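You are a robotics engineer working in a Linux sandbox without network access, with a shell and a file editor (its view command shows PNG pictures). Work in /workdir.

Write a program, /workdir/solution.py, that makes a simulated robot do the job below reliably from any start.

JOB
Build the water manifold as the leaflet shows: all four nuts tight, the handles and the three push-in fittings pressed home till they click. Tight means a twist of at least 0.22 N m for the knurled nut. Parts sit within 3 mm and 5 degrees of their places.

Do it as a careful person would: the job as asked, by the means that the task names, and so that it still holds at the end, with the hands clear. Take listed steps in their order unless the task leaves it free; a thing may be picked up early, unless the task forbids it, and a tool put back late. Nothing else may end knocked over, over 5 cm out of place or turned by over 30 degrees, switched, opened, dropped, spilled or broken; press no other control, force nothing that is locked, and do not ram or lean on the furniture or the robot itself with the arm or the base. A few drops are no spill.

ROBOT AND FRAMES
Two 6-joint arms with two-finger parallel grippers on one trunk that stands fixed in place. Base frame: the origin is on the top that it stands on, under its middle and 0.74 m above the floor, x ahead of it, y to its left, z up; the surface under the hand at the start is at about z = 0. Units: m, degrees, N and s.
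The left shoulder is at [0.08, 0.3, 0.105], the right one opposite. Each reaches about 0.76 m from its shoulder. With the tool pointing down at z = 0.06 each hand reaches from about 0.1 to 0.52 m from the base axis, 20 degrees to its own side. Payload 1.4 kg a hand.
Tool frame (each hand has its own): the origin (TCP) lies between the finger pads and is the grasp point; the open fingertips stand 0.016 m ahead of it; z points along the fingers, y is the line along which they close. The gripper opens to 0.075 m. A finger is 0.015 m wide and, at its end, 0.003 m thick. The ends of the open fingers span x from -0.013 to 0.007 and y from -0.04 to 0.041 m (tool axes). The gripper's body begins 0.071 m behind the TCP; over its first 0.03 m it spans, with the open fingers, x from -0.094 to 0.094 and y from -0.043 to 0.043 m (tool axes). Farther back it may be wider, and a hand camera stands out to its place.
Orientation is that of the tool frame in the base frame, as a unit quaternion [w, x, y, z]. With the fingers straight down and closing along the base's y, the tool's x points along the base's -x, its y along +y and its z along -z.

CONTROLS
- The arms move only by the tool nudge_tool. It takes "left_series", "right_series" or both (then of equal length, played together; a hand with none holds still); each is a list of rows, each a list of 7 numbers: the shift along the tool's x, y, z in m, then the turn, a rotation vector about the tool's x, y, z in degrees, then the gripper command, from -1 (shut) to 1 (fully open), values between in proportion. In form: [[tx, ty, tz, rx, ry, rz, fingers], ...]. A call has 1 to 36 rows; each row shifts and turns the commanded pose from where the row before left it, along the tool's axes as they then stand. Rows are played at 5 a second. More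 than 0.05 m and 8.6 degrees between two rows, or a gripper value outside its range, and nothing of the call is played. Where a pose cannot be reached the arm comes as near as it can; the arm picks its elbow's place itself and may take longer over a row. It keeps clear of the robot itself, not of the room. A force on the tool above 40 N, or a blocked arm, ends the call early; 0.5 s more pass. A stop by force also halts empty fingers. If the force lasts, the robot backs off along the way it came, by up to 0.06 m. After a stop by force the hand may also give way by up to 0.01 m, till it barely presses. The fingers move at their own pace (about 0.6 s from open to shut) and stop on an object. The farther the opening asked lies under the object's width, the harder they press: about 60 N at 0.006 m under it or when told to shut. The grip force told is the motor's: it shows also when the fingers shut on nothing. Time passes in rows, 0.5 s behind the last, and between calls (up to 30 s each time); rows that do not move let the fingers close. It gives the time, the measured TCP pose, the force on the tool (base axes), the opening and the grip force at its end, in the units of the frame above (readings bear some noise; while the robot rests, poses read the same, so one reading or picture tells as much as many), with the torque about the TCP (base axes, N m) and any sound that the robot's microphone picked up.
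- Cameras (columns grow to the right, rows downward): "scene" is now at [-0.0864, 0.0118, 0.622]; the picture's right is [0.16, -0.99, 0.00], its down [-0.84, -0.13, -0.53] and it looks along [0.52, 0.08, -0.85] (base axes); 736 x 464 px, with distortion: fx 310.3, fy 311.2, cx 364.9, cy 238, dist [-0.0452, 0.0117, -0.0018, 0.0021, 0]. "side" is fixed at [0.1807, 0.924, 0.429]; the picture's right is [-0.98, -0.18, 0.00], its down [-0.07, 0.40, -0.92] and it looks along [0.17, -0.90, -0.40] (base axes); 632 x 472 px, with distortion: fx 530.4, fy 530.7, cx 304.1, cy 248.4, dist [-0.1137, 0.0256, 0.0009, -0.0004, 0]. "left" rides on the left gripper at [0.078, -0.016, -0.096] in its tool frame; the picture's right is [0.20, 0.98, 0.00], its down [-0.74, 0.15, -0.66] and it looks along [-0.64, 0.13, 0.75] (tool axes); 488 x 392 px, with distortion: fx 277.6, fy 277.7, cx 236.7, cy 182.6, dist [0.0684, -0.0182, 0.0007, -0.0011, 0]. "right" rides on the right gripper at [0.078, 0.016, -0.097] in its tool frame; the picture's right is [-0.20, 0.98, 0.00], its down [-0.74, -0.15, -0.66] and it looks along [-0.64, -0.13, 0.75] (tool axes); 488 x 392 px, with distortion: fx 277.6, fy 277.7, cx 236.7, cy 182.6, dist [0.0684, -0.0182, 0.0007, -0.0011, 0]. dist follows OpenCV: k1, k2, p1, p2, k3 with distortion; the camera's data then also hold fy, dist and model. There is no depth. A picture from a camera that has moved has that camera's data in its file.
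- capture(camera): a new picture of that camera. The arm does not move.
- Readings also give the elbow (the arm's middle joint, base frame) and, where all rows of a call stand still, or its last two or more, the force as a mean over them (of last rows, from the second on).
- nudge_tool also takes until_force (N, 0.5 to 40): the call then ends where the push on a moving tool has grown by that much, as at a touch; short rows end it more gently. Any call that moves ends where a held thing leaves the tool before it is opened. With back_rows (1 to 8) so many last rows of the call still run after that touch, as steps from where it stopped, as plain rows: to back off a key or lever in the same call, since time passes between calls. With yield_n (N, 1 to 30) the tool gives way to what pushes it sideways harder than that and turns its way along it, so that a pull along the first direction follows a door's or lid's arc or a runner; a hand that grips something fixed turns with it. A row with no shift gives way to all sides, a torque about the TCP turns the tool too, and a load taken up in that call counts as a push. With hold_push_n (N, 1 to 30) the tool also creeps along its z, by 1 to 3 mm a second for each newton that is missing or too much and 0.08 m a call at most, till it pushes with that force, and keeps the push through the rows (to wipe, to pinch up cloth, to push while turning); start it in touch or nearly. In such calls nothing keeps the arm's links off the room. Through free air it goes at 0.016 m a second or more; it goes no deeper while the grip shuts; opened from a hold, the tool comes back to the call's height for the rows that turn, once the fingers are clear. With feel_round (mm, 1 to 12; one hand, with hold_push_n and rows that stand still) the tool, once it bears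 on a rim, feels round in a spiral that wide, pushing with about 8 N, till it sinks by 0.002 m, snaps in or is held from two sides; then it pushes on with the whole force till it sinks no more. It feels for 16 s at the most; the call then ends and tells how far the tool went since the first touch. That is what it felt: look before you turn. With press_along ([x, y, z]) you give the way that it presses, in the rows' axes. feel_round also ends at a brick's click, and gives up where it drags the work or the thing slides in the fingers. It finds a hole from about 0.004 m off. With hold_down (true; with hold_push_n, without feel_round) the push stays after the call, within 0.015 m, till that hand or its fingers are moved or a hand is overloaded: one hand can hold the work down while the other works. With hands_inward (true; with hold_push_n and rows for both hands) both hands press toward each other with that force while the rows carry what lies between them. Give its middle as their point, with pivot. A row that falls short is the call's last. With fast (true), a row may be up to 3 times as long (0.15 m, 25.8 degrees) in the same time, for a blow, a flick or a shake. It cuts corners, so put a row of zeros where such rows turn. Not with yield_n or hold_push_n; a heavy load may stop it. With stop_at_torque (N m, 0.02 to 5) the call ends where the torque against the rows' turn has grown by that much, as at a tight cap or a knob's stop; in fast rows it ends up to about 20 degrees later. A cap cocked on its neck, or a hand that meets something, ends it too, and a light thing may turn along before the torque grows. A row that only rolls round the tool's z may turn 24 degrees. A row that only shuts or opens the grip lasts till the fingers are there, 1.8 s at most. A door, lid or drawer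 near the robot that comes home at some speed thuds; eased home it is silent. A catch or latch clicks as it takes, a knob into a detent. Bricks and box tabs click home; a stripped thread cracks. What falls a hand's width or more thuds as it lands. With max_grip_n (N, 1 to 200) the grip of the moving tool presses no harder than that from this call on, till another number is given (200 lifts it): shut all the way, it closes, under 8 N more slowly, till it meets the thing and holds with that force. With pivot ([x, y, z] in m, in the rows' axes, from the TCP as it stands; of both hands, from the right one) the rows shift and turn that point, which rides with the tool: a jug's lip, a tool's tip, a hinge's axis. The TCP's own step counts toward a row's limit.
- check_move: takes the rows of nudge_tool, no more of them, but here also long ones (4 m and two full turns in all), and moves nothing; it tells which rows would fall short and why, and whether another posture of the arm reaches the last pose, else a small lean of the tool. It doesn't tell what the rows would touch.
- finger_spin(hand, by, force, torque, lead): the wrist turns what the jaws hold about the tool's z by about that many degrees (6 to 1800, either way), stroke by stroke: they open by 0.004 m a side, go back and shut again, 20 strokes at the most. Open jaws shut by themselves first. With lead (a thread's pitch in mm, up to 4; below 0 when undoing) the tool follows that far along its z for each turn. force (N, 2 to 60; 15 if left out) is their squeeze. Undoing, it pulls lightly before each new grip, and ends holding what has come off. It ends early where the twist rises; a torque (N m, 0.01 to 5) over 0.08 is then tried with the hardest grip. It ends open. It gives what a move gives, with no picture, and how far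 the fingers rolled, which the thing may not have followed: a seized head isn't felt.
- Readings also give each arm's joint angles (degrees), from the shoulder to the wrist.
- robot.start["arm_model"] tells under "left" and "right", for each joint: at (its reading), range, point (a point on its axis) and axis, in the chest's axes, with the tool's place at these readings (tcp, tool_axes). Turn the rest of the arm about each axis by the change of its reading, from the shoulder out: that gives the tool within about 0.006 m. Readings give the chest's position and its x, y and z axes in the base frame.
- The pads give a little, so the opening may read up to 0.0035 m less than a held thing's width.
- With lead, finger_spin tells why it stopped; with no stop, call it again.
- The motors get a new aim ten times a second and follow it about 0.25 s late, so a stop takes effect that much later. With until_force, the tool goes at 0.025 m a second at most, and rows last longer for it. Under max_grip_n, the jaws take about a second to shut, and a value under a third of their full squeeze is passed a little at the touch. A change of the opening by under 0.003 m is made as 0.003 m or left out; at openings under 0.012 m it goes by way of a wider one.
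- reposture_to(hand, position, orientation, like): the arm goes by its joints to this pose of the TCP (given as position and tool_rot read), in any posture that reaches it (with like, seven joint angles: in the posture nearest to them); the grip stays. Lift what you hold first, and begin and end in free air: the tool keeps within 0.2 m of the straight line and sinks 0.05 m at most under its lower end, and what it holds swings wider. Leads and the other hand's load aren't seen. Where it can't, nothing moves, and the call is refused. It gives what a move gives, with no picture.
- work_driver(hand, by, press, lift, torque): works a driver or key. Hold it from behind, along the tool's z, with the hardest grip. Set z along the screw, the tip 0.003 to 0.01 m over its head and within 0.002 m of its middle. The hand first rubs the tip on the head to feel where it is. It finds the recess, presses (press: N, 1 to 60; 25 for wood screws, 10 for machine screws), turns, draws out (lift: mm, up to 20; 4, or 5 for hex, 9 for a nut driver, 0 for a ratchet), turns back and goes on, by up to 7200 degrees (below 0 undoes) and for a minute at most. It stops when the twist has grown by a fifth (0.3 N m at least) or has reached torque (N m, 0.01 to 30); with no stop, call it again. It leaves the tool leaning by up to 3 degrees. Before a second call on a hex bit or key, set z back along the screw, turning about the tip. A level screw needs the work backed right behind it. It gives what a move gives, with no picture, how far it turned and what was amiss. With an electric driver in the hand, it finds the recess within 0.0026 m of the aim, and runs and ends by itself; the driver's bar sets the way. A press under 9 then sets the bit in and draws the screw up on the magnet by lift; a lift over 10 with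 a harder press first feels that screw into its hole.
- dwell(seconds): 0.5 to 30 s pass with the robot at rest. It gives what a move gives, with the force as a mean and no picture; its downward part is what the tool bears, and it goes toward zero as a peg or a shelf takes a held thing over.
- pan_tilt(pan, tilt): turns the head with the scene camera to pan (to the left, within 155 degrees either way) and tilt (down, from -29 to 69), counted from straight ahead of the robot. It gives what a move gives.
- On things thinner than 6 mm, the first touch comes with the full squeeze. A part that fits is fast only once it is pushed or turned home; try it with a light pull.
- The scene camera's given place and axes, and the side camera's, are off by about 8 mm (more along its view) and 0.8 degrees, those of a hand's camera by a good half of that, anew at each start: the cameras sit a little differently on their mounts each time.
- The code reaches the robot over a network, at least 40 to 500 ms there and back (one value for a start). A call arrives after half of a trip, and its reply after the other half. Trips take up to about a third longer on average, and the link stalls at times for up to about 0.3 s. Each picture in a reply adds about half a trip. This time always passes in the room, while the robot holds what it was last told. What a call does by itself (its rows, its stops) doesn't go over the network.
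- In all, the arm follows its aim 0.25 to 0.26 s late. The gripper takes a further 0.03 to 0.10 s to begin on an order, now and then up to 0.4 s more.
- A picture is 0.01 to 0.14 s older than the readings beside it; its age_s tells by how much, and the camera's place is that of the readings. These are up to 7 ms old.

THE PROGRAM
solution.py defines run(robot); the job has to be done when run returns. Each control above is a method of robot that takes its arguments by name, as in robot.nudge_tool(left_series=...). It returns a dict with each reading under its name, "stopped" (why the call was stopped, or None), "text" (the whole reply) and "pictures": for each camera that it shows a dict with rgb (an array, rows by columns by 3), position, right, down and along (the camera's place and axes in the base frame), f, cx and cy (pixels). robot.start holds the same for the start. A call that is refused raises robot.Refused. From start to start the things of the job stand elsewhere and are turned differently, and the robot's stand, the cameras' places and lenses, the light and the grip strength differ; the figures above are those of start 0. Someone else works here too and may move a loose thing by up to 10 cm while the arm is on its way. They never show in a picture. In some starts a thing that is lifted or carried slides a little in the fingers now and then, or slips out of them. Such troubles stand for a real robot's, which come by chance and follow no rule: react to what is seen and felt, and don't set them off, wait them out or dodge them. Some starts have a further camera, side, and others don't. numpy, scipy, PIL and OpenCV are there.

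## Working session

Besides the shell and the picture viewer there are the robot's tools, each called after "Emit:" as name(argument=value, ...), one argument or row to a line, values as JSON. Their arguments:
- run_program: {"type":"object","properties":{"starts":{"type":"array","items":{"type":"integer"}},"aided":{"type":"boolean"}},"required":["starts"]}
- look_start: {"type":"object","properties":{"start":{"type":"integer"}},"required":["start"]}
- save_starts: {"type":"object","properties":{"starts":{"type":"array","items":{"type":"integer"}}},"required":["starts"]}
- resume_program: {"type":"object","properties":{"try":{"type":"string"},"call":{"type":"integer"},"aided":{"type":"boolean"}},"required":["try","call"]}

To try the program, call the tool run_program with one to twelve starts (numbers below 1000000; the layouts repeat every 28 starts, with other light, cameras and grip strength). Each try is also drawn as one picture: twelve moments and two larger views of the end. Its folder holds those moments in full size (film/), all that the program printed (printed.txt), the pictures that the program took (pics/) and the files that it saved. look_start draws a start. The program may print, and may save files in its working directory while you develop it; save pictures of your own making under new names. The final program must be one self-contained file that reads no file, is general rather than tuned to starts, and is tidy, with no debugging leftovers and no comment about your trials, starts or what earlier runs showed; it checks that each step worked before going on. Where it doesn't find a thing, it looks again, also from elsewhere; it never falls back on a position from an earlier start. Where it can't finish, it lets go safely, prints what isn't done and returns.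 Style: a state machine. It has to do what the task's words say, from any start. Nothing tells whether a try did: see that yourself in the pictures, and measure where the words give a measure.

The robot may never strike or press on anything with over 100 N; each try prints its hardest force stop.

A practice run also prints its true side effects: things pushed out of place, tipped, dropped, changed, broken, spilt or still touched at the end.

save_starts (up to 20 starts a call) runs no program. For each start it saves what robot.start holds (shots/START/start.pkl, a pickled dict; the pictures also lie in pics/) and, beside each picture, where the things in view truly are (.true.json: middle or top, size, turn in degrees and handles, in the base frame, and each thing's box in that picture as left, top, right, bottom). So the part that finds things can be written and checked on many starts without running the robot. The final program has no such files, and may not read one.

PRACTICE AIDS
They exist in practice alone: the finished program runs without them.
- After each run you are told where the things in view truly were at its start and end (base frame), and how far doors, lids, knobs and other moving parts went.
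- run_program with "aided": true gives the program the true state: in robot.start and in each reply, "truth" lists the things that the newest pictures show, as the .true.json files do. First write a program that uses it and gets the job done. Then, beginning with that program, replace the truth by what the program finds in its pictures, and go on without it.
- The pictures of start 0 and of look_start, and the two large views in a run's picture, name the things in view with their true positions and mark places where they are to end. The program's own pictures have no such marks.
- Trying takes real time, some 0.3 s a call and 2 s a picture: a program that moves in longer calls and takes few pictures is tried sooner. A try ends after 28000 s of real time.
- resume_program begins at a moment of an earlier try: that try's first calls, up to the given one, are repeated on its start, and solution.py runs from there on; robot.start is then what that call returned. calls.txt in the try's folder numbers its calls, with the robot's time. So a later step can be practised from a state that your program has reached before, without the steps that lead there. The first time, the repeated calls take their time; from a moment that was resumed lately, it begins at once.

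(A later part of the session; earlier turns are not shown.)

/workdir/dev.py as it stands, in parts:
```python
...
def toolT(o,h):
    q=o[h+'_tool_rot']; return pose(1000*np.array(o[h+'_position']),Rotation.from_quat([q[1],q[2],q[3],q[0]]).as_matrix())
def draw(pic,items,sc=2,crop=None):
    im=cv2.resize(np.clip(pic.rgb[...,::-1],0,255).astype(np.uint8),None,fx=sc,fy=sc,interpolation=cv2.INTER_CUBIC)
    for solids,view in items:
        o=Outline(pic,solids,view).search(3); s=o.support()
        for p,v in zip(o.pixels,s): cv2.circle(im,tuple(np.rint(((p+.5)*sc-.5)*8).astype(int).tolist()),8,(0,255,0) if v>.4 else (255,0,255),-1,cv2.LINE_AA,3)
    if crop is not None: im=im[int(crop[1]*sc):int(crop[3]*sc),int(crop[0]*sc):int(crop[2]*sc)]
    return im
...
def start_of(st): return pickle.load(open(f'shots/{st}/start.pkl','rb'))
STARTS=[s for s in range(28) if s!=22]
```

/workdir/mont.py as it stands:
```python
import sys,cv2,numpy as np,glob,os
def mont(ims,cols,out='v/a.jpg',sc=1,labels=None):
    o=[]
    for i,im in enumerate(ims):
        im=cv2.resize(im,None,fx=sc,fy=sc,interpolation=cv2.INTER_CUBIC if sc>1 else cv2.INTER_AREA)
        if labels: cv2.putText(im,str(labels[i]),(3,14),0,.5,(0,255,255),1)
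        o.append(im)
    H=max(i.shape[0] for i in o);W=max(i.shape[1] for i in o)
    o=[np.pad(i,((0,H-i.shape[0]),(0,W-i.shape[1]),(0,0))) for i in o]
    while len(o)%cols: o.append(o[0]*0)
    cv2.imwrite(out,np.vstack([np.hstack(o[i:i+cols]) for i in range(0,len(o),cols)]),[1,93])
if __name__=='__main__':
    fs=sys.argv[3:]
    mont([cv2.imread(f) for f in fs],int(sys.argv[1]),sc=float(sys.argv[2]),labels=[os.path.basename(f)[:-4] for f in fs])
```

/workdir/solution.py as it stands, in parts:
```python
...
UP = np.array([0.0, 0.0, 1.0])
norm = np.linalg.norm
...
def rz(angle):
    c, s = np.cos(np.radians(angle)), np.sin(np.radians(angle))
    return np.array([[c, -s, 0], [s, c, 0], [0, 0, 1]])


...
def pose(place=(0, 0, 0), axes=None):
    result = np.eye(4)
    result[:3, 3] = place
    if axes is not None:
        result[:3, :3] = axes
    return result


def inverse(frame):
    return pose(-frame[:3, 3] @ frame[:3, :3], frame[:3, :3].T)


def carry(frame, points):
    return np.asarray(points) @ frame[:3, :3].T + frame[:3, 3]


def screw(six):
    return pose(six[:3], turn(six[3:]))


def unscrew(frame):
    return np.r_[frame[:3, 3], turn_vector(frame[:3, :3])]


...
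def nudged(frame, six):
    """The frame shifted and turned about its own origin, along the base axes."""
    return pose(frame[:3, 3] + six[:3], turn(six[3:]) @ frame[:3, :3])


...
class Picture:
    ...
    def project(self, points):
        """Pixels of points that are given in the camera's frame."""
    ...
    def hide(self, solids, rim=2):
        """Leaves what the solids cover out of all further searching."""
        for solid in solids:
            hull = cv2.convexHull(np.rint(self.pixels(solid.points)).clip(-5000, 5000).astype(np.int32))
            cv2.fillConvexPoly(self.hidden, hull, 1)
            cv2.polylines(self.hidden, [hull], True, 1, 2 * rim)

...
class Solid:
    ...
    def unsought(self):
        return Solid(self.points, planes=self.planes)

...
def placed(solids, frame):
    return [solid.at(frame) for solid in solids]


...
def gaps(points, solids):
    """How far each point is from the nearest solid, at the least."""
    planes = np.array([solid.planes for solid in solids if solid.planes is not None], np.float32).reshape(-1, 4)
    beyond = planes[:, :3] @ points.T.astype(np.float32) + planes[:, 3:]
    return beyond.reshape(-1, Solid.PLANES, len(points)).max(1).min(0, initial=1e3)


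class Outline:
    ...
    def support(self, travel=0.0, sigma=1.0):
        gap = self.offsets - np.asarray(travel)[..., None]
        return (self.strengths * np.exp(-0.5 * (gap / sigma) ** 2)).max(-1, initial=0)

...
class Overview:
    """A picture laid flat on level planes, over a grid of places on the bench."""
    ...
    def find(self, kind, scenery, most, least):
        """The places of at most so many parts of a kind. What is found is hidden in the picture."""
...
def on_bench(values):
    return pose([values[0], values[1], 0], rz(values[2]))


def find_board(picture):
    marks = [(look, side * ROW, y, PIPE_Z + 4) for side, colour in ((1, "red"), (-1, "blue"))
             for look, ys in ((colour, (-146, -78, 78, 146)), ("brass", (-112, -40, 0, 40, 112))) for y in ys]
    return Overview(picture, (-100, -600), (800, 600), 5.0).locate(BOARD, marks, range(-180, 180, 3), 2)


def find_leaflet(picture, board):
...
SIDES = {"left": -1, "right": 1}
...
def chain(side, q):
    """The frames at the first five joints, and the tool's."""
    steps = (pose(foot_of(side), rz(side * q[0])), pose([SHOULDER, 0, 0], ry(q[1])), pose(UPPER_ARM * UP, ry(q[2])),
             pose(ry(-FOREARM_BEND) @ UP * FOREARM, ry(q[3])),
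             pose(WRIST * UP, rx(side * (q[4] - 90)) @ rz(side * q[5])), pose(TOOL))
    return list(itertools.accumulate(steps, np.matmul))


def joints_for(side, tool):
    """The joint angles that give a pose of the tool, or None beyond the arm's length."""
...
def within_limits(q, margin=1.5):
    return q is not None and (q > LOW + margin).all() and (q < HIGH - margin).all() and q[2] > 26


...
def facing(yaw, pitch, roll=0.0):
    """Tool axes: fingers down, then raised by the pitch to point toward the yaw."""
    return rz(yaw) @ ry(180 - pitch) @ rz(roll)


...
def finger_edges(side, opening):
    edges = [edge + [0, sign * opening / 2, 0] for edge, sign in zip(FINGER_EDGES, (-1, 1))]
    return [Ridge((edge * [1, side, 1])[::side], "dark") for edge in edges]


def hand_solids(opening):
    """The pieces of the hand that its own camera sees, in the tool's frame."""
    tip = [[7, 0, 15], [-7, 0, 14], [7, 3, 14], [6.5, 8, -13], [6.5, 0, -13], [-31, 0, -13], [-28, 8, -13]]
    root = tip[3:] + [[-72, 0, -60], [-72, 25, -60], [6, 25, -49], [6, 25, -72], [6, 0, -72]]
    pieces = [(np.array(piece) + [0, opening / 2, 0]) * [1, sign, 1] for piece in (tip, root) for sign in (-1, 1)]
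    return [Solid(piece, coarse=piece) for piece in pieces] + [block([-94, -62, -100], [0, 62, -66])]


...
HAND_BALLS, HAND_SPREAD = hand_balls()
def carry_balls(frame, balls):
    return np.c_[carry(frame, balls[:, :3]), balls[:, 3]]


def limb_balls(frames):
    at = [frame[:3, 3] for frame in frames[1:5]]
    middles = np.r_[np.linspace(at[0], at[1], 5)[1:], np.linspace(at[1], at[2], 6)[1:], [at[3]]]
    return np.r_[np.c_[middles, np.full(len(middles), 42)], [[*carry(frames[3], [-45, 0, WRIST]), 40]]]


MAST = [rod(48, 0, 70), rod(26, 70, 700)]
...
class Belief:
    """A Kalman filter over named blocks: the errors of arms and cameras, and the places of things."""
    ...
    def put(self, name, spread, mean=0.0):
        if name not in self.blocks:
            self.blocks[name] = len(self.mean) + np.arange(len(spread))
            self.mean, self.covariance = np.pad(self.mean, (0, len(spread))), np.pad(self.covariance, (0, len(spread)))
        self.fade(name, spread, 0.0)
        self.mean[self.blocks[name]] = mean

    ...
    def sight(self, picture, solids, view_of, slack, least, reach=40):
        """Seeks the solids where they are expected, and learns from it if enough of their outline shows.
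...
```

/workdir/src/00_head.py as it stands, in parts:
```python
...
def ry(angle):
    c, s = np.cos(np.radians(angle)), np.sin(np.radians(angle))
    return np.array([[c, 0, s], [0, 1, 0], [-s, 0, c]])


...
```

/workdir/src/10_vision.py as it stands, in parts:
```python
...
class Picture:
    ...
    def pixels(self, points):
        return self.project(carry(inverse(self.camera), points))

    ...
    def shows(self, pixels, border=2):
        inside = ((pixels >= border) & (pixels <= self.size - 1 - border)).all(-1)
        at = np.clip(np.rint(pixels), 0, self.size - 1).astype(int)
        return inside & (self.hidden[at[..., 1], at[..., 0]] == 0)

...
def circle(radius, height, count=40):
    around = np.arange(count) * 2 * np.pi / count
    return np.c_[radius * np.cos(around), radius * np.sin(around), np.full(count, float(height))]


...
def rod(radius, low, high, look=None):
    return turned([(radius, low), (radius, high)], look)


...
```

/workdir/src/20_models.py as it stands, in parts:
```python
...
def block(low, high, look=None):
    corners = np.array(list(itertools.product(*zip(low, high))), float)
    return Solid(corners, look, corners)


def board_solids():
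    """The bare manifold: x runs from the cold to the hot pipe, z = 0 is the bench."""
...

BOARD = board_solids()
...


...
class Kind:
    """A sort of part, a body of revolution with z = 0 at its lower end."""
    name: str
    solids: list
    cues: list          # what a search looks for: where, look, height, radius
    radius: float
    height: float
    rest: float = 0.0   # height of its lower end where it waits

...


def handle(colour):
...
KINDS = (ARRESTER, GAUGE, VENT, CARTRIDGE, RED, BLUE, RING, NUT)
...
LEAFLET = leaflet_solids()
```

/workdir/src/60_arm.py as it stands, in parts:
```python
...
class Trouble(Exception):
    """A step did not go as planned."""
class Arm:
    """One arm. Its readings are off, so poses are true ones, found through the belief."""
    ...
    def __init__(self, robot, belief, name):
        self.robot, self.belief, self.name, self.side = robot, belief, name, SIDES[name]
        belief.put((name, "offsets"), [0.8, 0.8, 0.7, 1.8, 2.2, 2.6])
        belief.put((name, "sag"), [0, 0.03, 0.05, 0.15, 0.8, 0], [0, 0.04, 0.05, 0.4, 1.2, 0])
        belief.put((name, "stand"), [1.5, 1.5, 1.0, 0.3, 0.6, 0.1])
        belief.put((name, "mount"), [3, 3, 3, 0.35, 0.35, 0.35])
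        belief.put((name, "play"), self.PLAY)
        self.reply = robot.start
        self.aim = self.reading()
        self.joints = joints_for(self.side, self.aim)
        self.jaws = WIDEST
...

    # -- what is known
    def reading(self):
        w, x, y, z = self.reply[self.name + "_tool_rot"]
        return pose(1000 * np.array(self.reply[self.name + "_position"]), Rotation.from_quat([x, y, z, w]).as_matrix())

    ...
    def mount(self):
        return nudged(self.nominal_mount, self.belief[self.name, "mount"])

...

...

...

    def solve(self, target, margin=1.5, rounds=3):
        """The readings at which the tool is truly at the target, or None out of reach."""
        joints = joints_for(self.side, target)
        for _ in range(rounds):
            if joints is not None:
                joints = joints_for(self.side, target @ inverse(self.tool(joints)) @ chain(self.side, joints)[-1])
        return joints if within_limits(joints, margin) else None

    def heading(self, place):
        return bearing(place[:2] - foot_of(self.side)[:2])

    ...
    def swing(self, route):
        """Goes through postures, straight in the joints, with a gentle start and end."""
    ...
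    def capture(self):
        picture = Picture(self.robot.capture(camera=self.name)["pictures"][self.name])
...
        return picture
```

```bash
cd /workdir && ls src && python3 - <<'E'
s=open('src/60_arm.py').read()
s=s.replace("        self.mounts = []\n        self.load = None\n","        self.nominal_mount = None\n        self.load, self.nominal_hold = None, None\n")
s=s.replace("nudged(screw(np.mean(self.mounts, 0)), ","nudged(self.nominal_mount, ")
s=s.replace('''        if not self.mounts:
            self.mounts.append(unscrew(inverse(self.reading()) @ picture.given))
''','''        if self.nominal_mount is None:
            self.nominal_mount = inverse(self.reading()) @ picture.given
''')
s=s.replace('''    def solve(self''','''    def hold(self):
        """The pose of the load in the tool's frame."""
        return screw(self.belief[self.name, "hold"]) @ self.nominal_hold

    def balls(self, joints, opening, kind=None, hold=None):
        """Balls that fill the arm, the hand and a part held in it."""
        hand = [HAND_BALLS + opening * HAND_SPREAD] + ([carry_balls(hold, kind.balls())] if kind else [])
        return np.r_[carry_balls(self.tool(joints), np.concatenate(hand)), limb_balls(chain(self.side, joints))]

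    def solve(self''')
open('src/60_arm.py','w').write(s)
s=open('src/20_models.py').read()
s=s.replace('''where it waits

''','''where it waits

    def balls(self):
        points = np.concatenate([solid.points[::5] for solid in self.solids if solid.planes is not None])
        return np.c_[points, np.zeros(len(points))]

''')
s=s.replace('''BOARD = board_solids()
''','''BOARD = board_solids()
HOLDER = [block([-25, -45, 0], [25, 45, 23])]
''')
open('src/20_models.py','w').write(s)
E
cat > src/70_cell.py <<'E'
# ---------------------------------------------------------------------------- the work place

@dataclass(eq=False)
class Part:
    kind: Kind
    home: np.ndarray = None     # its pose on the board, once it is there


class Cell:
    """The bench with all that is on it, and the ways of the arms across it."""
    BOARD_SLACK = (0.15, 0.15, 0.3, 0.12, 0.12, 0.08)
    PART_SLACK = (0.15, 0.15, 0.8, 1.0, 1.0, 1.0)
    FAR_SLACK = (1.5, 1.5, 3.0, 0.2, 0.2, 0.2)

    def __init__(self, robot):
        self.robot, self.belief = robot, Belief()
        self.arms = [Arm(robot, self.belief, name) for name in SIDES]
        self.belief.put("scene", [8, 8, 14, 0.7, 0.7, 0.7])
        self.parts, self.furniture = [], list(MAST)

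    # -- where things are

    def board(self):
        return on_bench(self.belief["board"])

    def frame(self, part):
        if part.home is not None:
            return self.board() @ part.home
        return pose([*self.belief[part], part.kind.rest])

    def standing(self):
        return [part for part in self.parts if all(part is not arm.load for arm in self.arms)]

    def loose(self, kind=None):
        return [part for part in self.standing() if part.home is None and kind in (None, part.kind)]

    def scenery(self, without=()):
        solids = self.furniture + (placed(BOARD, self.board()) if "board" in self.belief.blocks else [])
        for part in self.standing():
            if part not in without:
                solids += placed(part.kind.solids, self.frame(part))
        return [solid.unsought() for solid in solids if solid.planes is not None]

    # -- seeing

    def sight_part(self, picture, camera, part, slack=PART_SLACK, least=0.45):
        others = placed(self.scenery([part]), inverse(self.frame(part)))
        fit = self.belief.sight(picture, part.kind.solids + others, lambda: inverse(camera()) @ self.frame(part),
                                slack, least)
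        debug_sight(self, part.kind.name)  #D
        picture.camera = camera()
        return fit

    def sight_board(self, picture, camera, slack=BOARD_SLACK):
        fitted = [solid.unsought() for part in self.standing() if part.home is not None
                  for solid in placed(part.kind.solids, part.home)]
        fit = self.belief.sight(picture, BOARD + fitted, lambda: inverse(camera()) @ self.board(), slack, 0.45, 60)
        debug_sight(self, "board")  #D
        picture.camera = camera()
        return fit

    def sight_fingers(self, arm, picture):
        fit = self.belief.sight(picture, finger_edges(arm.side, arm.opening), lambda: inverse(arm.mount()),
                                (0.3, 0.3, 0.3, 0.1, 0.1, 0.1), 0.3, 24)
        debug_sight(self, "fingers")  #D
        return fit

    def sight_load(self, arm, picture):
        solids = arm.load.kind.solids + placed(hand_solids(arm.opening), inverse(arm.hold()))
        fit = self.belief.sight(picture, solids, lambda: inverse(arm.mount()) @ arm.hold(),
                                (0.1, 0.1, 0.5, 0.4, 0.4, 0.4), 0.4, 20)
        debug_sight(self, "load")  #D
        return fit

    def hide_hand(self, arm, picture):
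        picture.camera = arm.mount()
        picture.hide(hand_solids(arm.opening) + (placed(arm.load.kind.solids, arm.hold()) if arm.load else []))
        picture.camera = arm.camera()
        return picture

    def look(self, arm):
        return self.hide_hand(arm, arm.capture())

    def overlook(self, pan, tilt):
        """A picture from the head, and a function that gives its camera's true pose."""
        self.robot.pan_tilt(pan=float(pan), tilt=float(tilt))
        picture = Picture(self.robot.capture(camera="scene")["pictures"]["scene"])

        def camera():
            return picture.given @ screw(self.belief["scene"])

        picture.camera = camera()
        return picture, camera

    def discover(self, picture, camera, wanted, view, slack):
        """Adds parts that the picture shows and that are not known yet, so many of each kind at the most."""
        picture.hide(placed(BOARD, self.board()), 1)
        for part in self.standing():
            picture.hide(placed(part.kind.solids, self.frame(part)), 1)
        for kind in KINDS:
            if wanted.get(kind, 0) > 0:
                hidden = picture.hidden.copy()
                places = view.find(kind, self.scenery(), wanted[kind], 0.45)
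                hidden, picture.hidden = picture.hidden, hidden
                for place in places:
                    part = Part(kind)
                    self.parts.append(part)
                    self.belief.put(part, [12, 12], place)
                    self.sight_part(picture, camera, part, slack, 0.3)
                picture.hidden = hidden

    # -- going

    def room(self, arm, joints, obstacles, opening, kind=None, hold=None):
        balls = arm.balls(joints, opening, kind, hold)
        return float((gaps(balls[:, :3], obstacles) - balls[:, 3]).min())

    def detours(self, arm, joints):
        """The posture, and higher and more folded ones near it."""
        tool = chain(arm.side, joints)[-1]
        outward = rz(arm.side * joints[0])
        found = [joints]
        for lift, pull in ((40, 0), (80, 0), (60, 50), (120, 30), (100, 110), (170, 70), (150, 190), (110, -110)):
            for pitch in (0, 8, 16, 24, 32, 40):
                change = np.r_[outward @ [-pull, 0, lift], -pitch * outward[:, 1]]
                raised = joints_for(arm.side, nudged(tool, change))
                if within_limits(raised, 2.0):
                    found.append(raised)
                    break
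        return found

    def travel(self, arm, goal, margin=22.0):
        """Takes the arm to a posture by the shortest detour that keeps clear of everything."""
        obstacles = self.scenery() + [block([-900, -900, 0], [900, 900, 30])]
        load = (arm.load.kind, arm.hold()) if arm.load else ()
        ends = [(arm.tool(end)[:3, 3], self.room(arm, end, obstacles, arm.opening, *load)) for end in (arm.joints, goal)]

        def lack(start, end):
            worst = 0.0
            for joints in np.linspace(start, end, int(2 + np.abs(end - start).max() / 2.5)):
                at = chain(arm.side, joints)[-1][:3, 3]
                needed = min(margin, *(room - 2 + 0.12 * max(norm(at - place) - 40, 0) for place, room in ends))
                worst = max(worst, needed - self.room(arm, joints, obstacles, arm.opening, *load))
            return worst

        def length(route):
            return (np.abs(np.diff([arm.joints, *route], axis=0)) * [1, 1, 1, 0.5, 0.3, 0.1]).sum()

        outs = [(out, lack(arm.joints, out)) for out in self.detours(arm, arm.joints)]
        backs = [(back, lack(back, goal)) for back in self.detours(arm, goal)]
        routes = [([out, back, goal], max(first, last)) for out, first in outs for back, last in backs]
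        best, least = None, 12.0
        for route, short in sorted(routes, key=lambda one: length(one[0])):
            short = max(short, lack(*route[:2])) if short < least else short
            if short < least:
                best, least = route, short
        if best is None:
            raise Trouble("no clear way for the %s arm" % arm.name)
        arm.swing(best)

    def park(self, arm):
        parked = joints_for(arm.side, pose([60, -550 * arm.side, 200], facing(-90 * arm.side, 15)))
        if np.abs(arm.joints - parked).max() > 3:
            self.travel(arm, parked)


E
cat > debug_tail.py <<'E'

# ---- debug harness
import pickle as _pk, time as _tm, traceback as _tb
np.set_printoptions(suppress=True, linewidth=220, precision=1)
LOG=[]; DUMP=[]; OVER={}
def say(*a): print('[%d]'%len(LOG),*[('%.2f'%x if isinstance(x,(float,np.floating)) else x) for x in a])
def debug_sight(cell,name):
    pic,solids,view,fit,m=cell.belief.trace
    say('  see',name,'ok' if fit.accepted else 'NO','%.2f n%d vis%.2f m%.0f'%(fit.share,fit.count,fit.outline.visible,m),fit.values)
    o=fit.outline
    DUMP.append(dict(call=len(LOG),name=name,view=view,share=fit.share,ok=fit.accepted,px=pic.project(carry(view,o.points)).astype(np.float32),sup=o.support(o.travel(view)).astype(np.float16)))
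class Logged:
    def __init__(s,r): s.r=r; s.start=r.start; s.Refused=r.Refused
    def __getattr__(s,n):
        def f(**k):
            o=getattr(s.r,n)(**k); c=dict(o); c['pictures']={a:{x:y for x,y in p.items() if x!='rgb'} for a,p in (o.get('pictures') or {}).items()}
            LOG.append((n,k,c))
            ex=[l for l in o['text'].split('\n') if not l.startswith(('left_','right_','chest','t:','head pan','taken','truth')) and 'joints allow a turn' not in l and l.strip()]
            if ex and n!='capture': say('  >>',n,' | '.join(ex)[:400])
            return o
        return f
_run=run
def run(robot):
    t=_tm.process_time()
    try: _run(Logged(robot))
    except Exception: print(_tb.format_exc())
    finally:
        say('cpu',_tm.process_time()-t)
        _pk.dump(dict(log=LOG,dump=DUMP,start={k:v for k,v in robot.start.items() if k!='pictures'}),open('log.pkl','wb'))
E
cat > build.sh <<'E'
#!/bin/bash
# build.sh            -> debug build of src/*.py ; build.sh exp.py -> with experiment ; build.sh final -> stripped
cd /workdir
if [ "$1" = final ]; then cat src/*.py | grep -v '#D$' > solution.py; else cat src/*.py "$@" debug_tail.py > solution.py; fi
python3 -c "import solution"
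E
chmod +x build.sh
cat > e_common.py <<'E'
def begin(robot):
    c=Cell(robot)
    for arm in c.arms: c.park(arm)
    pic,cam=c.overlook(-3,58)
    c.belief.put("board",[15,15,2],find_board(pic)); c.sight_board(pic,cam,c.FAR_SLACK)
    lf=find_leaflet(pic,c.belief["board"]); c.furniture+=placed(LEAFLET,on_bench(lf))
    c.discover(pic,cam,{k:1 if k.rest else 2 if 'handle' in k.name else 4 for k in KINDS},Overview(pic,(-150,-650),(820,650),3.),c.FAR_SLACK)
    for arm in c.arms[::-1]:
        for (x,y,z,yaw,pitch,roll,op) in ((-20,-arm.side*10+40,200,0,25,0,75),(-50,30-arm.side*60,160,-20*arm.side,12,25,50),(-10,60-arm.side*60,155,20*arm.side,18,-30,30)):
            at=carry(c.board(),[x,y,z]); q=arm.solve(pose(at,facing(arm.heading(at)+yaw,pitch,roll)))
            if q is None: say('unreach',arm.name,at); continue
            arm.jaws=op; c.travel(arm,q); pic=arm.capture(); c.sight_fingers(arm,pic); c.hide_hand(arm,pic); c.sight_board(pic,arm.camera)
        say(arm.name,*[c.belief[arm.name,k] for k in('offsets','sag','stand','mount')],c.belief['board'])
        c.park(arm)
    return c
E
cat > e1.py <<'E'
def run(robot):
    c=begin(robot); V=[]
    for arm in c.arms:
        arm.jaws=75
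        for p in c.loose():
            at=c.frame(p)[:3,3]
            if (at[1]>-50)!=(arm.side<0): continue
            for up,yaw in ((70,0),(24,-25),(22,25)):
                for pitch in (10,18,26,34):
                    T=pose(at+UP*(p.kind.height+up),facing(arm.heading(at)+yaw,pitch)); q=arm.solve(T)
                    if q is not None and c.room(arm,q,c.scenery([p]),75)>14: break
                else: continue
                c.travel(arm,q); pic=c.look(arm); c.sight_part(pic,arm.camera,p)
                DUMP[-1].update(cam=arm.camera(),frame=c.frame(p),id=c.parts.index(p),q=arm.joints,mount=arm.mount())
        c.park(arm)
        say(arm.name,*[c.belief[arm.name,k] for k in('offsets','sag','stand','mount')],c.belief['board'],c.belief['scene'])
    for p in c.parts: say(p.kind.name,c.belief[p])
E
cat > fake.py <<'E'
"""replay a logged run offline:  python3 fake.py runs/008_start0  (runs solution.py against the logged replies)"""
import sys,pickle,cv2,glob,os,numpy as np
def load_pic(run,i,cam,meta):
    return dict(meta,rgb=cv2.imread(f'{run}/pics/{i:03d}_{cam}.png')[...,::-1].copy())
class Done(BaseException): pass
class Replay:
    class Refused(Exception): pass
    def __init__(s,run,upto=None): d=pickle.load(open(run+'/log.pkl','rb')); s.run=os.path.abspath(run); s.log=d['log'][:upto]; s.start=d['start']; s.i=0
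    def __getattr__(s,n):
        def f(**k):
            if s.i>=len(s.log): raise Done('end of log')
            m,_,o=s.log[s.i]; s.i+=1
            if m!=n: raise Done(f'diverged at {s.i}: {n} vs logged {m}')
            return dict(o,pictures={c:load_pic(s.run,s.i,c,p) for c,p in o['pictures'].items()})
        return f
if __name__=='__main__':
    import solution; r=Replay(sys.argv[1],int(sys.argv[2]) if sys.argv[2:] else None); os.chdir('/tmp')
    try: solution.run(r)
    except Done as e: print(e)
E
./build.sh e_common.py e1.py && cat > /tmp/t.py <<'E'
import sys; sys.path.insert(0,'/workdir')
import solution as S, pickle, numpy as np
from solution import *
d=pickle.load(open('/workdir/shots/3/start.pkl','rb'))
class F:
    Refused=Exception; start=d
    def __init__(s): s.o=dict(d,text='',pictures={}); s.T={}
    def nudge_tool(s,**k):
        for h in SIDES:
            if h+'_series' in k:
                w,x,y,z=s.o[h+'_tool_rot'];T=pose(1e3*np.array(s.o[h+'_position']),Rotation.from_quat([x,y,z,w]).as_matrix())
                for r in k[h+'_series']:
                    assert norm(r[:3])<.05 and norm(r[3:6])<8.6,r
                    T=T@screw(np.array(r[:6])*[1e3,1e3,1e3,1,1,1])
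                s.o=dict(s.o); s.o[h+'_position']=T[:3,3]/1e3; s.o[h+'_tool_rot']=np.roll(Rotation.from_matrix(T[:3,:3]).as_quat(),1)
        return s.o
    def pan_tilt(s,**k): return s.o
    def capture(s,camera): return dict(text='',stopped=None,pictures={camera:d['pictures'][camera]})
S.run(F())
E
sed -i 's/rows.append(\[\*map(float, unscrew(inverse(self.aim) @ aim)), float(np.clip(self.jaws \/ 37.5 - 1, -1, 1))\])/step = unscrew(inverse(self.aim) @ aim)\n                rows.append(np.r_[step[:3] \/ 1000, step[3:], np.clip(2 * self.jaws \/ WIDEST - 1, -1, 1)].tolist())/' src/60_arm.py; ./build.sh e_common.py e1.py; cd /tmp && python3 t.py | grep -v ' NO ' | tail -32
```

```text
00_head.py
10_vision.py
20_models.py
30_find.py
40_kinematics.py
50_belief.py
60_arm.py
[6]   see board ok 0.73 n409 vis0.75 m0 [-0.1 -3.1 -4.6 -0.2 -0.1  0. ]
[6]   see vent ok 0.72 n24 vis1.00 m0 [ 0.1 -0.2 -0.8  0.  -0.   0. ]
[6]   see cartridge ok 0.80 n36 vis0.79 m0 [ 0.2  0.6 -0.1  0.  -0.   0. ]
[6]   see cartridge ok 0.73 n38 vis0.78 m0 [-0.8  0.9  0.1  0.   0.   0. ]
[6]   see red handle ok 0.99 n39 vis1.00 m0 [ 0.4  0.1  0.6  0.  -0.   0. ]
[6]   see red handle ok 0.94 n34 vis1.00 m0 [ 0.6  0.   0.4 -0.  -0.   0. ]
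[6]   see blue handle ok 0.98 n37 vis1.00 m0 [-0.2 -0.   0.8  0.   0.  -0. ]
[6]   see ring ok 0.97 n27 vis1.00 m0 [-0.   0.   0.2  0.   0.  -0. ]
[6]   see ring ok 0.93 n26 vis1.00 m0 [-0.2  0.   0.3  0.   0.  -0. ]
[6]   see ring ok 0.78 n21 vis1.00 m0 [-0.2 -0.1  0.3 -0.   0.  -0. ]
[6]   see ring ok 0.60 n14 vis1.00 m0 [-1.  -1.2  0.9 -0.   0.   0. ]
[6]   see nut ok 0.94 n64 vis1.00 m0 [-0.3 -0.1 -0.5  0.   0.  -0. ]
[6]   see nut ok 0.91 n66 vis1.00 m0 [-0.4 -0.1 -0.6  0.   0.  -0. ]
[6]   see nut ok 0.84 n44 vis1.00 m0 [ 0.5  0.3 -1.   0.  -0.   0. ]
[13] right [0. 0. 0. 0. 0. 0.] [0.  0.  0.1 0.4 1.2 0. ] [0. 0. 0. 0. 0. 0.] [0. 0. 0. 0. 0. 0.] [314.  -93.    0.9]
[23] left [0. 0. 0. 0. 0. 0.] [0.  0.  0.1 0.4 1.2 0. ] [0. 0. 0. 0. 0. 0.] [0. 0. 0. 0. 0. 0.] [314.  -93.    0.9]
[68] left [0. 0. 0. 0. 0. 0.] [0.  0.  0.1 0.4 1.2 0. ] [0. 0. 0. 0. 0. 0.] [0. 0. 0. 0. 0. 0.] [314.  -93.    0.9] [ 0.2  1.5  5.4  0.1  0.  -0. ]
[99] right [0. 0. 0. 0. 0. 0.] [0.  0.  0.1 0.4 1.2 0. ] [0. 0. 0. 0. 0. 0.] [0. 0. 0. 0. 0. 0.] [314.  -93.    0.9] [ 0.2  1.5  5.4  0.1  0.  -0. ]
[99] vent [600.6 222.7]
[99] cartridge [423.9 158.8]
[99] cartridge [ 300.1 -327.4]
[99] red handle [ 389.4 -367.4]
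[99] red handle [ 470.4 -306.7]
[99] blue handle [304.6 292.3]
[99] ring [270.6 123.1]
[99] ring [215.7  95.1]
[99] ring [295.  196.4]
[99] ring [483.1 333.7]
[99] nut [ 317.4 -386.7]
[99] nut [ 228.9 -312. ]
[99] nut [521.  219.3]
[99] cpu 8.09
```

```bash
cd /workdir && python3 -c "
from dev import *
ims=[]
for s in STARTS:
    d=start_of(s)
    if 'side' in d['pictures']:
        p=Picture(d['pictures']['side'])
        if p.shows(p.pixels(np.array([[0,0,0],[-60,0,300.]]))).all():
            M=[rod(48,0,70,'any'),rod(26,0,640,'any').at(pose(axes=ry(-12)))]
            im=draw(p,[(M,inverse(p.camera))],sc=1.1)
            for h,sd in SIDES.items():
                T=toolT(d,h);B=np.r_[carry_balls(T,HAND_BALLS+75*HAND_SPREAD),limb_balls(chain(sd,joints_for(sd,T)))]
                if norm(T[:3,3]-p.camera[:3,3])<950:
                  for b in B: cv2.circle(im,tuple((p.pixels(b[:3])*1.1).astype(int).tolist()),int(1.1*b[3]*p.focal[0]/norm(b[:3]-p.camera[:3,3])),(0,255,255),1)
            ims.append(im)
mont(ims[:2],2)
"
```

```text
(no output)
```

View /workdir/v/a.jpg

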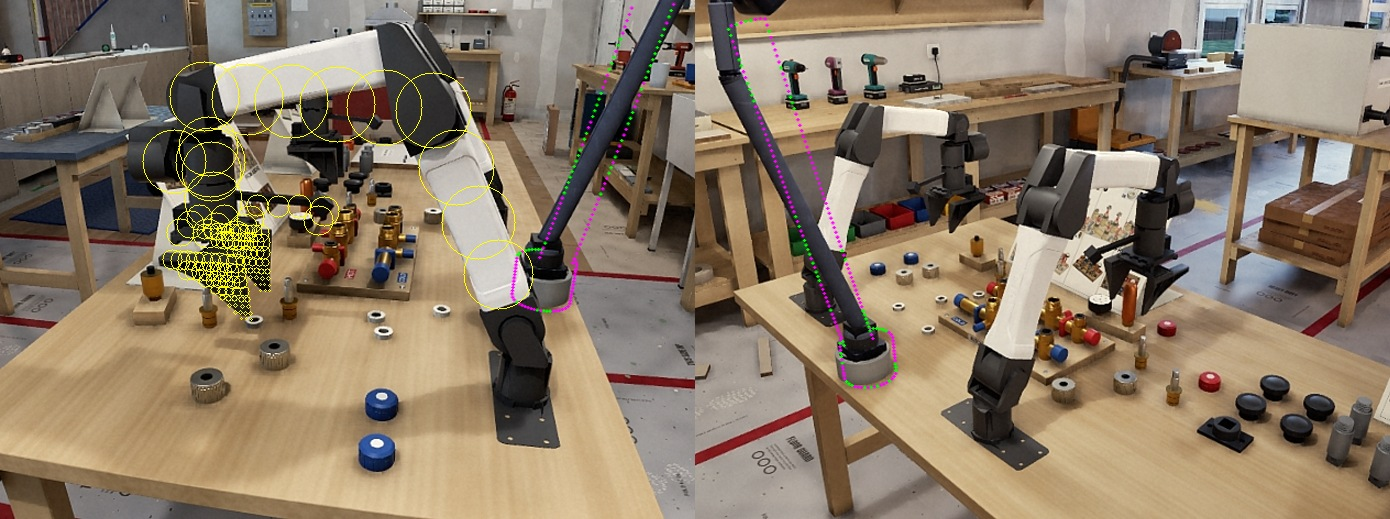

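```bash
cd /workdir && sed -i 's/^MAST = .*/MAST = [rod(48, 0, 62), rod(38, 62, 108), rod(21, 0, 480).at(pose([6, 0, 80], ry(-18)))]/' src/40_kinematics.py && ./build.sh e_common.py e1.py
```

```text
(no output)
```

Emit:
run_program(
  starts=[3,5,9],
)

```text
start 3: the program ran to its end; ended at 429 s after 132 calls; force stops 0; side effects: none; picture: runs/008_start3/film.png
truly, at the start (base frame, m): valve cartridge middle [0.474, 0.088, 0.033], turned -57.0 degrees; packing ring middle [0.164, 0.005, 0.005], turned -117.0 degrees; valve cartridge middle [0.484, -0.239, 0.033], turned -69.0 degrees; packing ring middle [0.27, 0.116, 0.005], turned -88.0 degrees; valve cartridge middle [0.422, 0.149, 0.033], turned -118.0 degrees; packing ring middle [0.215, 0.089, 0.005], turned -69.0 degrees; valve cartridge middle [0.292, -0.333, 0.033], turned -68.0 degrees; packing ring middle [0.296, 0.189, 0.005], turned -113.0 degrees; knurled nut middle [0.521, 0.208, 0.014], turned -126.0 degrees; valve handle middle [0.306, 0.284, 0.011], turned -82.0 degrees; knurled nut middle [0.222, -0.317, 0.014], turned -100.0 degrees; valve handle middle [0.255, 0.407, 0.011], turned -69.0 degrees; knurled nut middle [0.468, 0.313, 0.014], turned -95.0 degrees; valve handle middle [0.381, -0.376, 0.011], turned -101.0 degrees; knurled nut middle [0.309, -0.394, 0.014], turned -110.0 degrees; valve handle middle [0.463, -0.316, 0.011], turned -59.0 degrees
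truly, at the end (base frame, m): valve cartridge middle [0.474, 0.088, 0.033], turned -57.0 degrees; packing ring middle [0.164, 0.005, 0.005], turned -117.0 degrees; valve cartridge middle [0.484, -0.239, 0.033], turned -69.0 degrees; packing ring middle [0.27, 0.116, 0.005], turned -88.0 degrees; valve cartridge middle [0.422, 0.149, 0.033], turned -118.0 degrees; packing ring middle [0.215, 0.089, 0.005], turned -69.0 degrees; valve cartridge middle [0.292, -0.333, 0.033], turned -68.0 degrees; packing ring middle [0.296, 0.189, 0.005], turned -113.0 degrees; knurled nut middle [0.526, 0.26, 0.014], turned -135.0 degrees; valve handle middle [0.306, 0.284, 0.011], turned -82.0 degrees; knurled nut middle [0.222, -0.317, 0.014], turned -100.0 degrees; valve handle middle [0.255, 0.407, 0.011], turned -69.0 degrees; knurled nut middle [0.468, 0.313, 0.014], turned -95.0 degrees; valve handle middle [0.381, -0.376, 0.011], turned -101.0 degrees; knurled nut middle [0.309, -0.394, 0.014], turned -110.0 degrees; valve handle middle [0.463, -0.316, 0.011], turned -59.0 degrees
 see arrester NO 0.32 n45 vis1.00 m1 [ 0.  -0.6  0.3  0.4  0.2  0.4]
[91]   see arrester NO 0.33 n48 vis1.00 m3 [-1.8 -0.8  2.2 -0.2  0.1  0.1]
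[93]   see gauge ok 0.79 n189 vis1.00 m8 [-2.3 -2.9  2.8  0.3  0.1  0.1]
[95]   see gauge ok 0.83 n228 vis1.00 m4 [ 1.   1.3  0.3  0.  -0.1  0. ]
[97]   see cartridge ok 0.68 n102 vis0.75 m2 [-2.   0.7 -0.  -1.2  0.2  0. ]
[99]   see cartridge ok 0.71 n128 vis0.76 m6 [-1.9  0.8 -1.1 -0.7  0.2  0.2]
[101]   see cartridge ok 0.73 n134 vis0.75 m8 [ 2.4  0.9  0.  -0.9 -0.  -0.2]
[104]   see cartridge ok 0.71 n108 vis0.74 m3 [-2.3 -2.  -2.  -0.7 -0.2 -0.2]
[106]   see cartridge ok 0.68 n121 vis0.75 m2 [-0.1 -0.7 -0.  -0.9 -0.  -0.1]
[108]   see cartridge ok 0.75 n137 vis0.75 m1 [ 0.6  0.1  0.3 -0.9  0.2  0.1]
[110]   see red handle ok 0.87 n114 vis1.00 m5 [-2.4 -1.7  0.4  0.3 -0.  -0.1]
[112]   see red handle ok 0.90 n133 vis1.00 m1 [ 0.4 -0.4  0.5  0.5 -0.2 -0.3]
[114]   see red handle ok 0.88 n134 vis1.00 m6 [ 1.8  0.1  0.9  0.8 -0.2 -0.1]
[116]   see red handle ok 0.90 n118 vis1.00 m1 [-0.5 -0.4  0.2  0.3 -0.2 -0.2]
[118]   see red handle ok 0.89 n130 vis1.00 m7 [-1.7  0.8  0.9  0.3 -0.1  0. ]
[120]   see red handle ok 0.87 n132 vis1.00 m2 [ 0.7  0.3  0.4  0.9 -0.   0.2]
[122]   see nut ok 0.72 n168 vis1.00 m7 [-2.1  0.2 -2.3 -1.5  0.  -0.1]
[124]   see nut ok 0.68 n180 vis1.00 m7 [ 0.4 -0.4 -1.2 -2.4  0.2  0.2]
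[126]   see nut ok 0.72 n168 vis1.00 m4 [-0.2 -0.9 -2.4 -1.4 -0.1 -0.2]
[128]   see nut ok 0.73 n194 vis1.00 m4 [-0.2  0.2 -0.2 -2.   0.5  0.3]
[129]   >> nudge_tool right hand out of reach, approached as far as the arm can: row 9 (row 9: the arm would meet the robot's body; short by 0.001 m and 5.0 degrees)
[130]   see nut ok 0.78 n204 vis1.00 m4 [ 0.4 -0.2 -0.6 -1.9  0.1 -0.1]
[132] right [-0.3  0.2  0.6 -0.9 -0.9  1.6] [ 0.  -0.   0.1  0.3  1.7  0. ] [ 2.2  1.1 -0.6  0.  -0.8 -0. ] [ 7.  -1.  -3.2 -0.1  0.1 -0.2] [312.7 -97.3  -0.1] [-4.1 -1.3  6.8 -0.2  0.7  0.7]
[132] arrester [ 478.9 -129. ]
[132] gauge [474.3 -56.9]
[132] vent [599.2 211.9]
[132] cartridge [425.5 151.8]
[132] cartridge [ 487.9 -236.3]
[132] cartridge [475.8  90.4]
[132] cartridge [ 293.5 -330.4]
[132] red handle [ 382.8 -372.9]
[132] red handle [ 465.2 -313.2]
[132] blue handle [309.7 286.7]
[132] blue handle [258.1 409.7]
[132] ring [167.2   8.4]
[132] ring [219.2  92.2]
[132] ring [298.8 192.1]
[132] ring [272.6 118.7]
[132] nut [ 310.1 -390.6]
[132] nut [ 222.5 -314.1]
[132] nut [522.5 211.3]
[132] nut [470.2 315.9]
[132] cpu 11.87

start 5: the program ran to its end; ended at 463 s after 132 calls; force stops 0; side effects: none; picture: runs/008_start5/film.png
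truly, at the start (base frame, m): valve cartridge middle [0.481, 0.046, 0.033], turned -107.0 degrees; packing ring middle [0.149, 0.079, 0.005], turned -61.0 degrees; valve cartridge middle [0.397, -0.348, 0.033], turned -95.0 degrees; packing ring middle [0.208, 0.225, 0.005], turned -107.0 degrees; valve cartridge middle [0.414, 0.223, 0.033], turned -109.0 degrees; packing ring middle [0.443, -0.005, 0.005], turned -75.0 degrees; valve cartridge middle [0.417, -0.402, 0.033], turned -71.0 degrees; packing ring middle [0.231, 0.16, 0.005], turned -91.0 degrees; knurled nut middle [0.344, 0.277, 0.014], turned -112.0 degrees; valve handle middle [0.262, 0.34, 0.011], turned -109.0 degrees; knurled nut middle [0.343, -0.337, 0.014], turned -98.0 degrees; valve handle middle [0.372, 0.424, 0.011], turned -106.0 degrees; knurled nut middle [0.506, 0.341, 0.014], turned -83.0 degrees; valve handle middle [0.568, -0.262, 0.011], turned -53.0 degrees; knurled nut middle [0.229, -0.349, 0.014], turned -117.0 degrees; valve handle middle [0.595, -0.327, 0.011], turned -88.0 degrees
truly, at the end (base frame, m): valve cartridge middle [0.481, 0.046, 0.033], turned -107.0 degrees; packing ring middle [0.149, 0.079, 0.005], turned -61.0 degrees; valve cartridge middle [0.397, -0.348, 0.033], turned -95.0 degrees; packing ring middle [0.208, 0.225, 0.005], turned -107.0 degrees; valve cartridge middle [0.414, 0.223, 0.033], turned -109.0 degrees; packing ring middle [0.443, -0.005, 0.005], turned -75.0 degrees; valve cartridge middle [0.417, -0.402, 0.033], turned -71.0 degrees; packing ring middle [0.231, 0.16, 0.005], turned -91.0 degrees; knurled nut middle [0.344, 0.277, 0.014], turned -112.0 degrees; valve handle middle [0.262, 0.34, 0.011], turned -109.0 degrees; knurled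 nut middle [0.343, -0.337, 0.014], turned -98.0 degrees; valve handle middle [0.378, 0.372, 0.011], turned -102.0 degrees; knurled nut middle [0.506, 0.341, 0.014], turned -83.0 degrees; valve handle middle [0.568, -0.262, 0.011], turned -53.0 degrees; knurled nut middle [0.229, -0.349, 0.014], turned -117.0 degrees; valve handle middle [0.595, -0.327, 0.011], turned -88.0 degrees
0.2 -0.1]
[89]   see nut ok 0.58 n166 vis1.00 m5 [-1.4 -0.1  0.  -1.6  0.2  0.3]
[91]   see nut ok 0.67 n187 vis1.00 m5 [ 0.7  0.5  0.7 -1.9 -0.1 -0.2]
[93] left [-0.3  0.4 -0.1  1.8 -0.2 -0.5] [0.  0.  0.  0.3 0.9 0. ] [ 1.7 -0.6 -0.  -0.1 -0.2  0. ] [ 0.2 -2.5  0.2  0.1 -0.1 -0.3] [306.7 -99.9   0.3] [ 1.9  6.4 12.  -0.2 -0.  -0.5]
[96]   see arrester NO 0.35 n30 vis0.71 m3 [-3.9 -3.1  0.2 -0.   0.1 -0.1]
[98]   see arrester NO 0.28 n36 vis1.00 m2 [-3.5 -2.1 -0.7  0.1  0.3  0.2]
[100]   see arrester NO 0.40 n52 vis1.00 m5 [-3.5 -4.1  2.4  0.2 -0.  -0.3]
[102]   see gauge ok 0.84 n200 vis1.00 m12 [-3.4 -4.8  4.9  0.1  0.1 -0.4]
[104]   see cartridge ok 0.69 n104 vis0.74 m2 [-1.6 -0.9 -1.7 -1.1  0.1 -0.1]
[106]   see cartridge ok 0.64 n114 vis0.75 m3 [-1.1  0.4 -1.5 -0.8 -0.   0. ]
[108]   see cartridge ok 0.71 n108 vis0.74 m1 [-0.4 -0.4 -0.8 -0.9 -0.2 -0.3]
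[110]   see cartridge ok 0.66 n119 vis0.75 m1 [-0.7  0.4 -0.5 -0.8 -0.  -0.1]
[112]   see cartridge ok 0.73 n144 vis0.77 m4 [ 1.7  0.3 -0.2 -0.9 -0.1 -0.2]
[115]   see red handle ok 0.85 n111 vis0.89 m1 [ 0.7  0.9  1.2  0.1 -0.1 -0.2]
[117]   see red handle ok 0.90 n136 vis1.00 m17 [-1.4  2.7  0.8  0.9  0.2  0.2]
[120]   see nut ok 0.75 n179 vis1.00 m7 [-1.1  0.1 -2.1 -2.1 -0.  -0.2]
[122]   see nut ok 0.64 n174 vis1.00 m7 [-0.  -0.3 -1.6 -2.3  0.2  0.1]
[124]   see nut ok 0.74 n203 vis1.00 m5 [-0.  -0.  -0.2 -2.4  0.2 -0.1]
[126]   see nut ok 0.67 n161 vis1.00 m2 [-1.1 -0.3 -1.7 -0.8 -0.2 -0.2]
[128]   see nut ok 0.70 n189 vis1.00 m5 [-0.1 -0.5 -1.3 -2.   0.  -0.2]
[129]   >> nudge_tool right hand out of reach, approached as far as the arm can: row 11 (row 11: the arm would meet the robot's body; short by 0.0 m and 5.0 degrees)
[130]   see nut ok 0.75 n198 vis1.00 m4 [ 0.7 -0.1 -0.3 -1.8  0.4  0.2]
[132] right [ 0.4  0.6  0.8  1.   1.3 -0.4] [ 0.  -0.   0.1  0.3  1.2  0. ] [ 1.2  0.8 -1.2  0.3 -1.1  0. ] [ 3.3 -0.9 -4.2 -0.1 -0.3 -0.1] [ 303.8 -101.3   -0. ] [ 1.   9.7 10.9 -0.1  0.1 -0.1]
[132] arrester [ 471.6 -239.5]
[132] gauge [ 457.8 -168.8]
[132] vent [480.7 244.2]
[132] cartridge [ 390.8 -350.5]
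[132] cartridge [ 410.7 -403.7]
[132] cartridge [407.7 222.6]
[132] cartridge [474.   44.2]
[132] red handle [ 591.2 -328.8]
[132] blue handle [365.3 425.2]
[132] blue handle [255.1 341.1]
[132] ring [436.5  -6.1]
[132] ring [224.5 160.4]
[132] ring [142.   78.4]
[132] ring [201.2 225.3]
[132] nut [ 334.8 -338.4]
[132] nut [337.2 277.1]
[132] nut [ 220.5 -350.2]
[132] nut [498.6 340.8]
[132] cpu 12.00

start 9: the program ran to its end; ended at 404 s after 138 calls; force stops 0; side effects: none; picture: runs/008_start9/film.png
truly, at the start (base frame, m): valve cartridge middle [0.377, 0.135, 0.033], turned -101.0 degrees; packing ring middle [0.182, 0.112, 0.005], turned -60.0 degrees; valve cartridge middle [0.452, -0.219, 0.033], turned -108.0 degrees; packing ring middle [0.12, 0.154, 0.005], turned -124.0 degrees; valve cartridge middle [0.433, 0.182, 0.033], turned -111.0 degrees; packing ring middle [0.288, 0.108, 0.005], turned -71.0 degrees; valve cartridge middle [0.411, -0.403, 0.033], turned -98.0 degrees; packing ring middle [0.326, 0.158, 0.005], turned -75.0 degrees; knurled nut middle [0.362, 0.267, 0.014], turned -77.0 degrees; valve handle middle [0.199, 0.287, 0.011], turned -52.0 degrees; knurled nut middle [0.297, -0.33, 0.014], turned -110.0 degrees; valve handle middle [0.367, 0.448, 0.011], turned -127.0 degrees; knurled nut middle [0.467, 0.359, 0.014], turned -97.0 degrees; valve handle middle [0.479, -0.285, 0.011], turned -74.0 degrees; knurled nut middle [0.338, -0.408, 0.014], turned -97.0 degrees; valve handle middle [0.414, -0.332, 0.011], turned -118.0 degrees
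truly, at the end (base frame, m): valve cartridge middle [0.377, 0.135, 0.033], turned -101.0 degrees; packing ring middle [0.182, 0.112, 0.005], turned -60.0 degrees; valve cartridge middle [0.452, -0.219, 0.033], turned -108.0 degrees; packing ring middle [0.12, 0.154, 0.005], turned -124.0 degrees; valve cartridge middle [0.433, 0.182, 0.033], turned -111.0 degrees; packing ring middle [0.288, 0.108, 0.005], turned -71.0 degrees; valve cartridge middle [0.411, -0.403, 0.033], turned -98.0 degrees; packing ring middle [0.326, 0.158, 0.005], turned -75.0 degrees; knurled nut middle [0.304, 0.275, 0.014], turned -79.0 degrees; valve handle middle [0.199, 0.287, 0.011], turned -52.0 degrees; knurled nut middle [0.297, -0.33, 0.014], turned -110.0 degrees; valve handle middle [0.367, 0.448, 0.011], turned -127.0 degrees; knurled nut middle [0.467, 0.359, 0.014], turned -97.0 degrees; valve handle middle [0.479, -0.285, 0.011], turned -74.0 degrees; knurled nut middle [0.338, -0.408, 0.014], turned -97.0 degrees; valve handle middle [0.414, -0.332, 0.011], turned -118.0 degrees
 ok 0.62 n173 vis1.00 m10 [-0.6 -0.5  0.8 -3.   0.1  0.4]
[94] left [-0.8  0.2 -0.2  0.8 -2.1  4.8] [0.  0.1 0.  0.4 1.  0. ] [ 1.4 -0.6  0.9  0.3 -0.4  0. ] [-0.7 -2.1  1.5 -0.3  0.2  0.4] [ 310.8 -102.9    0.5] [ 0.4 -0.1 -9.7  0.1 -0.6  0.4]
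[98]   see arrester ok 0.46 n41 vis0.75 m2 [-6.1 -2.3  7.8 -0.2 -0.6 -1.9]
[100]   see arrester NO 0.35 n52 vis1.00 m2 [-1.5 -0.4  0.7  0.7 -0.8 -0.3]
[102]   see arrester NO 0.35 n53 vis1.00 m3 [ 0.5  2.6  1.4  0.2  1.2 -2. ]
[104]   see gauge ok 0.83 n213 vis1.00 m2 [ 1.3  1.8 -0.3 -0.4 -0.2 -1.3]
[106]   see gauge ok 0.83 n233 vis1.00 m8 [ 2.2  2.2  0.9  0.2  1.7 -2. ]
[108]   see cartridge ok 0.64 n100 vis0.74 m3 [-1.6 -2.2 -3.3 -0.7 -0.1  0.1]
[110]   see cartridge ok 0.57 n126 vis0.78 m4 [ 1.2  1.8  0.1  0.2 -0.2 -0.3]
[112]   see cartridge ok 0.63 n99 vis0.74 m10 [-2.3 -6.5 -6.6 -0.2  0.3  0.1]
[114]   see cartridge ok 0.63 n119 vis0.74 m1 [-0.8 -0.3 -1.  -0.5  0.2 -0.2]
[116]   see cartridge ok 0.69 n134 vis0.75 m11 [ 3.   1.  -0.3 -0.5 -0.1  0.1]
[118]   see red handle ok 0.85 n115 vis1.00 m2 [ 0.3 -1.6 -0.8 -0.3 -0.1 -0.3]
[120]   see red handle ok 0.85 n132 vis1.00 m3 [-1.1  0.7  0.6  0.5 -0.1  0.1]
[122]   see red handle ok 0.83 n116 vis1.00 m2 [ 0.5 -2.3 -1.8 -0.4 -0.1 -0.1]
[124]   see red handle ok 0.82 n131 vis1.00 m4 [ 1.   0.3  1.6  0.1  0.  -0.3]
[126]   see nut ok 0.64 n156 vis1.00 m7 [-0.7 -2.  -4.9 -0.7 -0.2 -0.2]
[128]   see nut ok 0.63 n181 vis1.00 m9 [ 0.7 -0.7 -2.1 -2.   0.4  0.5]
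[130]   see nut ok 0.68 n196 vis1.00 m5 [ 0.1  0.5 -1.2 -1.8  0.2 -0.2]
[132]   see nut ok 0.60 n148 vis1.00 m4 [ 1.4 -1.9 -3.5 -0.6 -0.  -0.1]
[134]   see nut ok 0.59 n163 vis1.00 m3 [-0.4  0.5 -0.8 -1.2  0.1  0.1]
[136]   see nut ok 0.61 n175 vis1.00 m3 [ 0.3  0.6 -0.4 -1.3  0.2  0. ]
[138] right [-0.7 -0.1  0.3  0.3 -2.   4.1] [0.  0.  0.1 0.4 1.5 0. ] [ 1.1 -3.1 -0.1  0.1 -0.4 -0. ] [ 2.3 -2.  -1.1  0.5  0.2  0.2] [ 307.7 -100.     0.1] [-2.9  3.4 -8.6  0.1 -0.6  0.8]
[138] arrester [ 474.1 -151.9]
[138] gauge [471.3 -79.9]
[138] vent [518.8 232.6]
[138] cartridge [ 450.9 -219.8]
[138] cartridge [ 408.  -402.6]
[138] cartridge [427.8 180.3]
[138] cartridge [372.8 134. ]
[138] red handle [ 476.8 -285.4]
[138] red handle [ 411.4 -331.6]
[138] blue handle [196.8 285.1]
[138] blue handle [362.9 444.3]
[138] ring [284.7 108.1]
[138] ring [180.6 111.8]
[138] ring [119.1 152.9]
[138] ring [321.5 157.4]
[138] nut [ 334.4 -406.5]
[138] nut [357.6 264.6]
[138] nut [ 292.5 -328.9]
[138] nut [461.2 355.8]
[138] cpu 13.16
```

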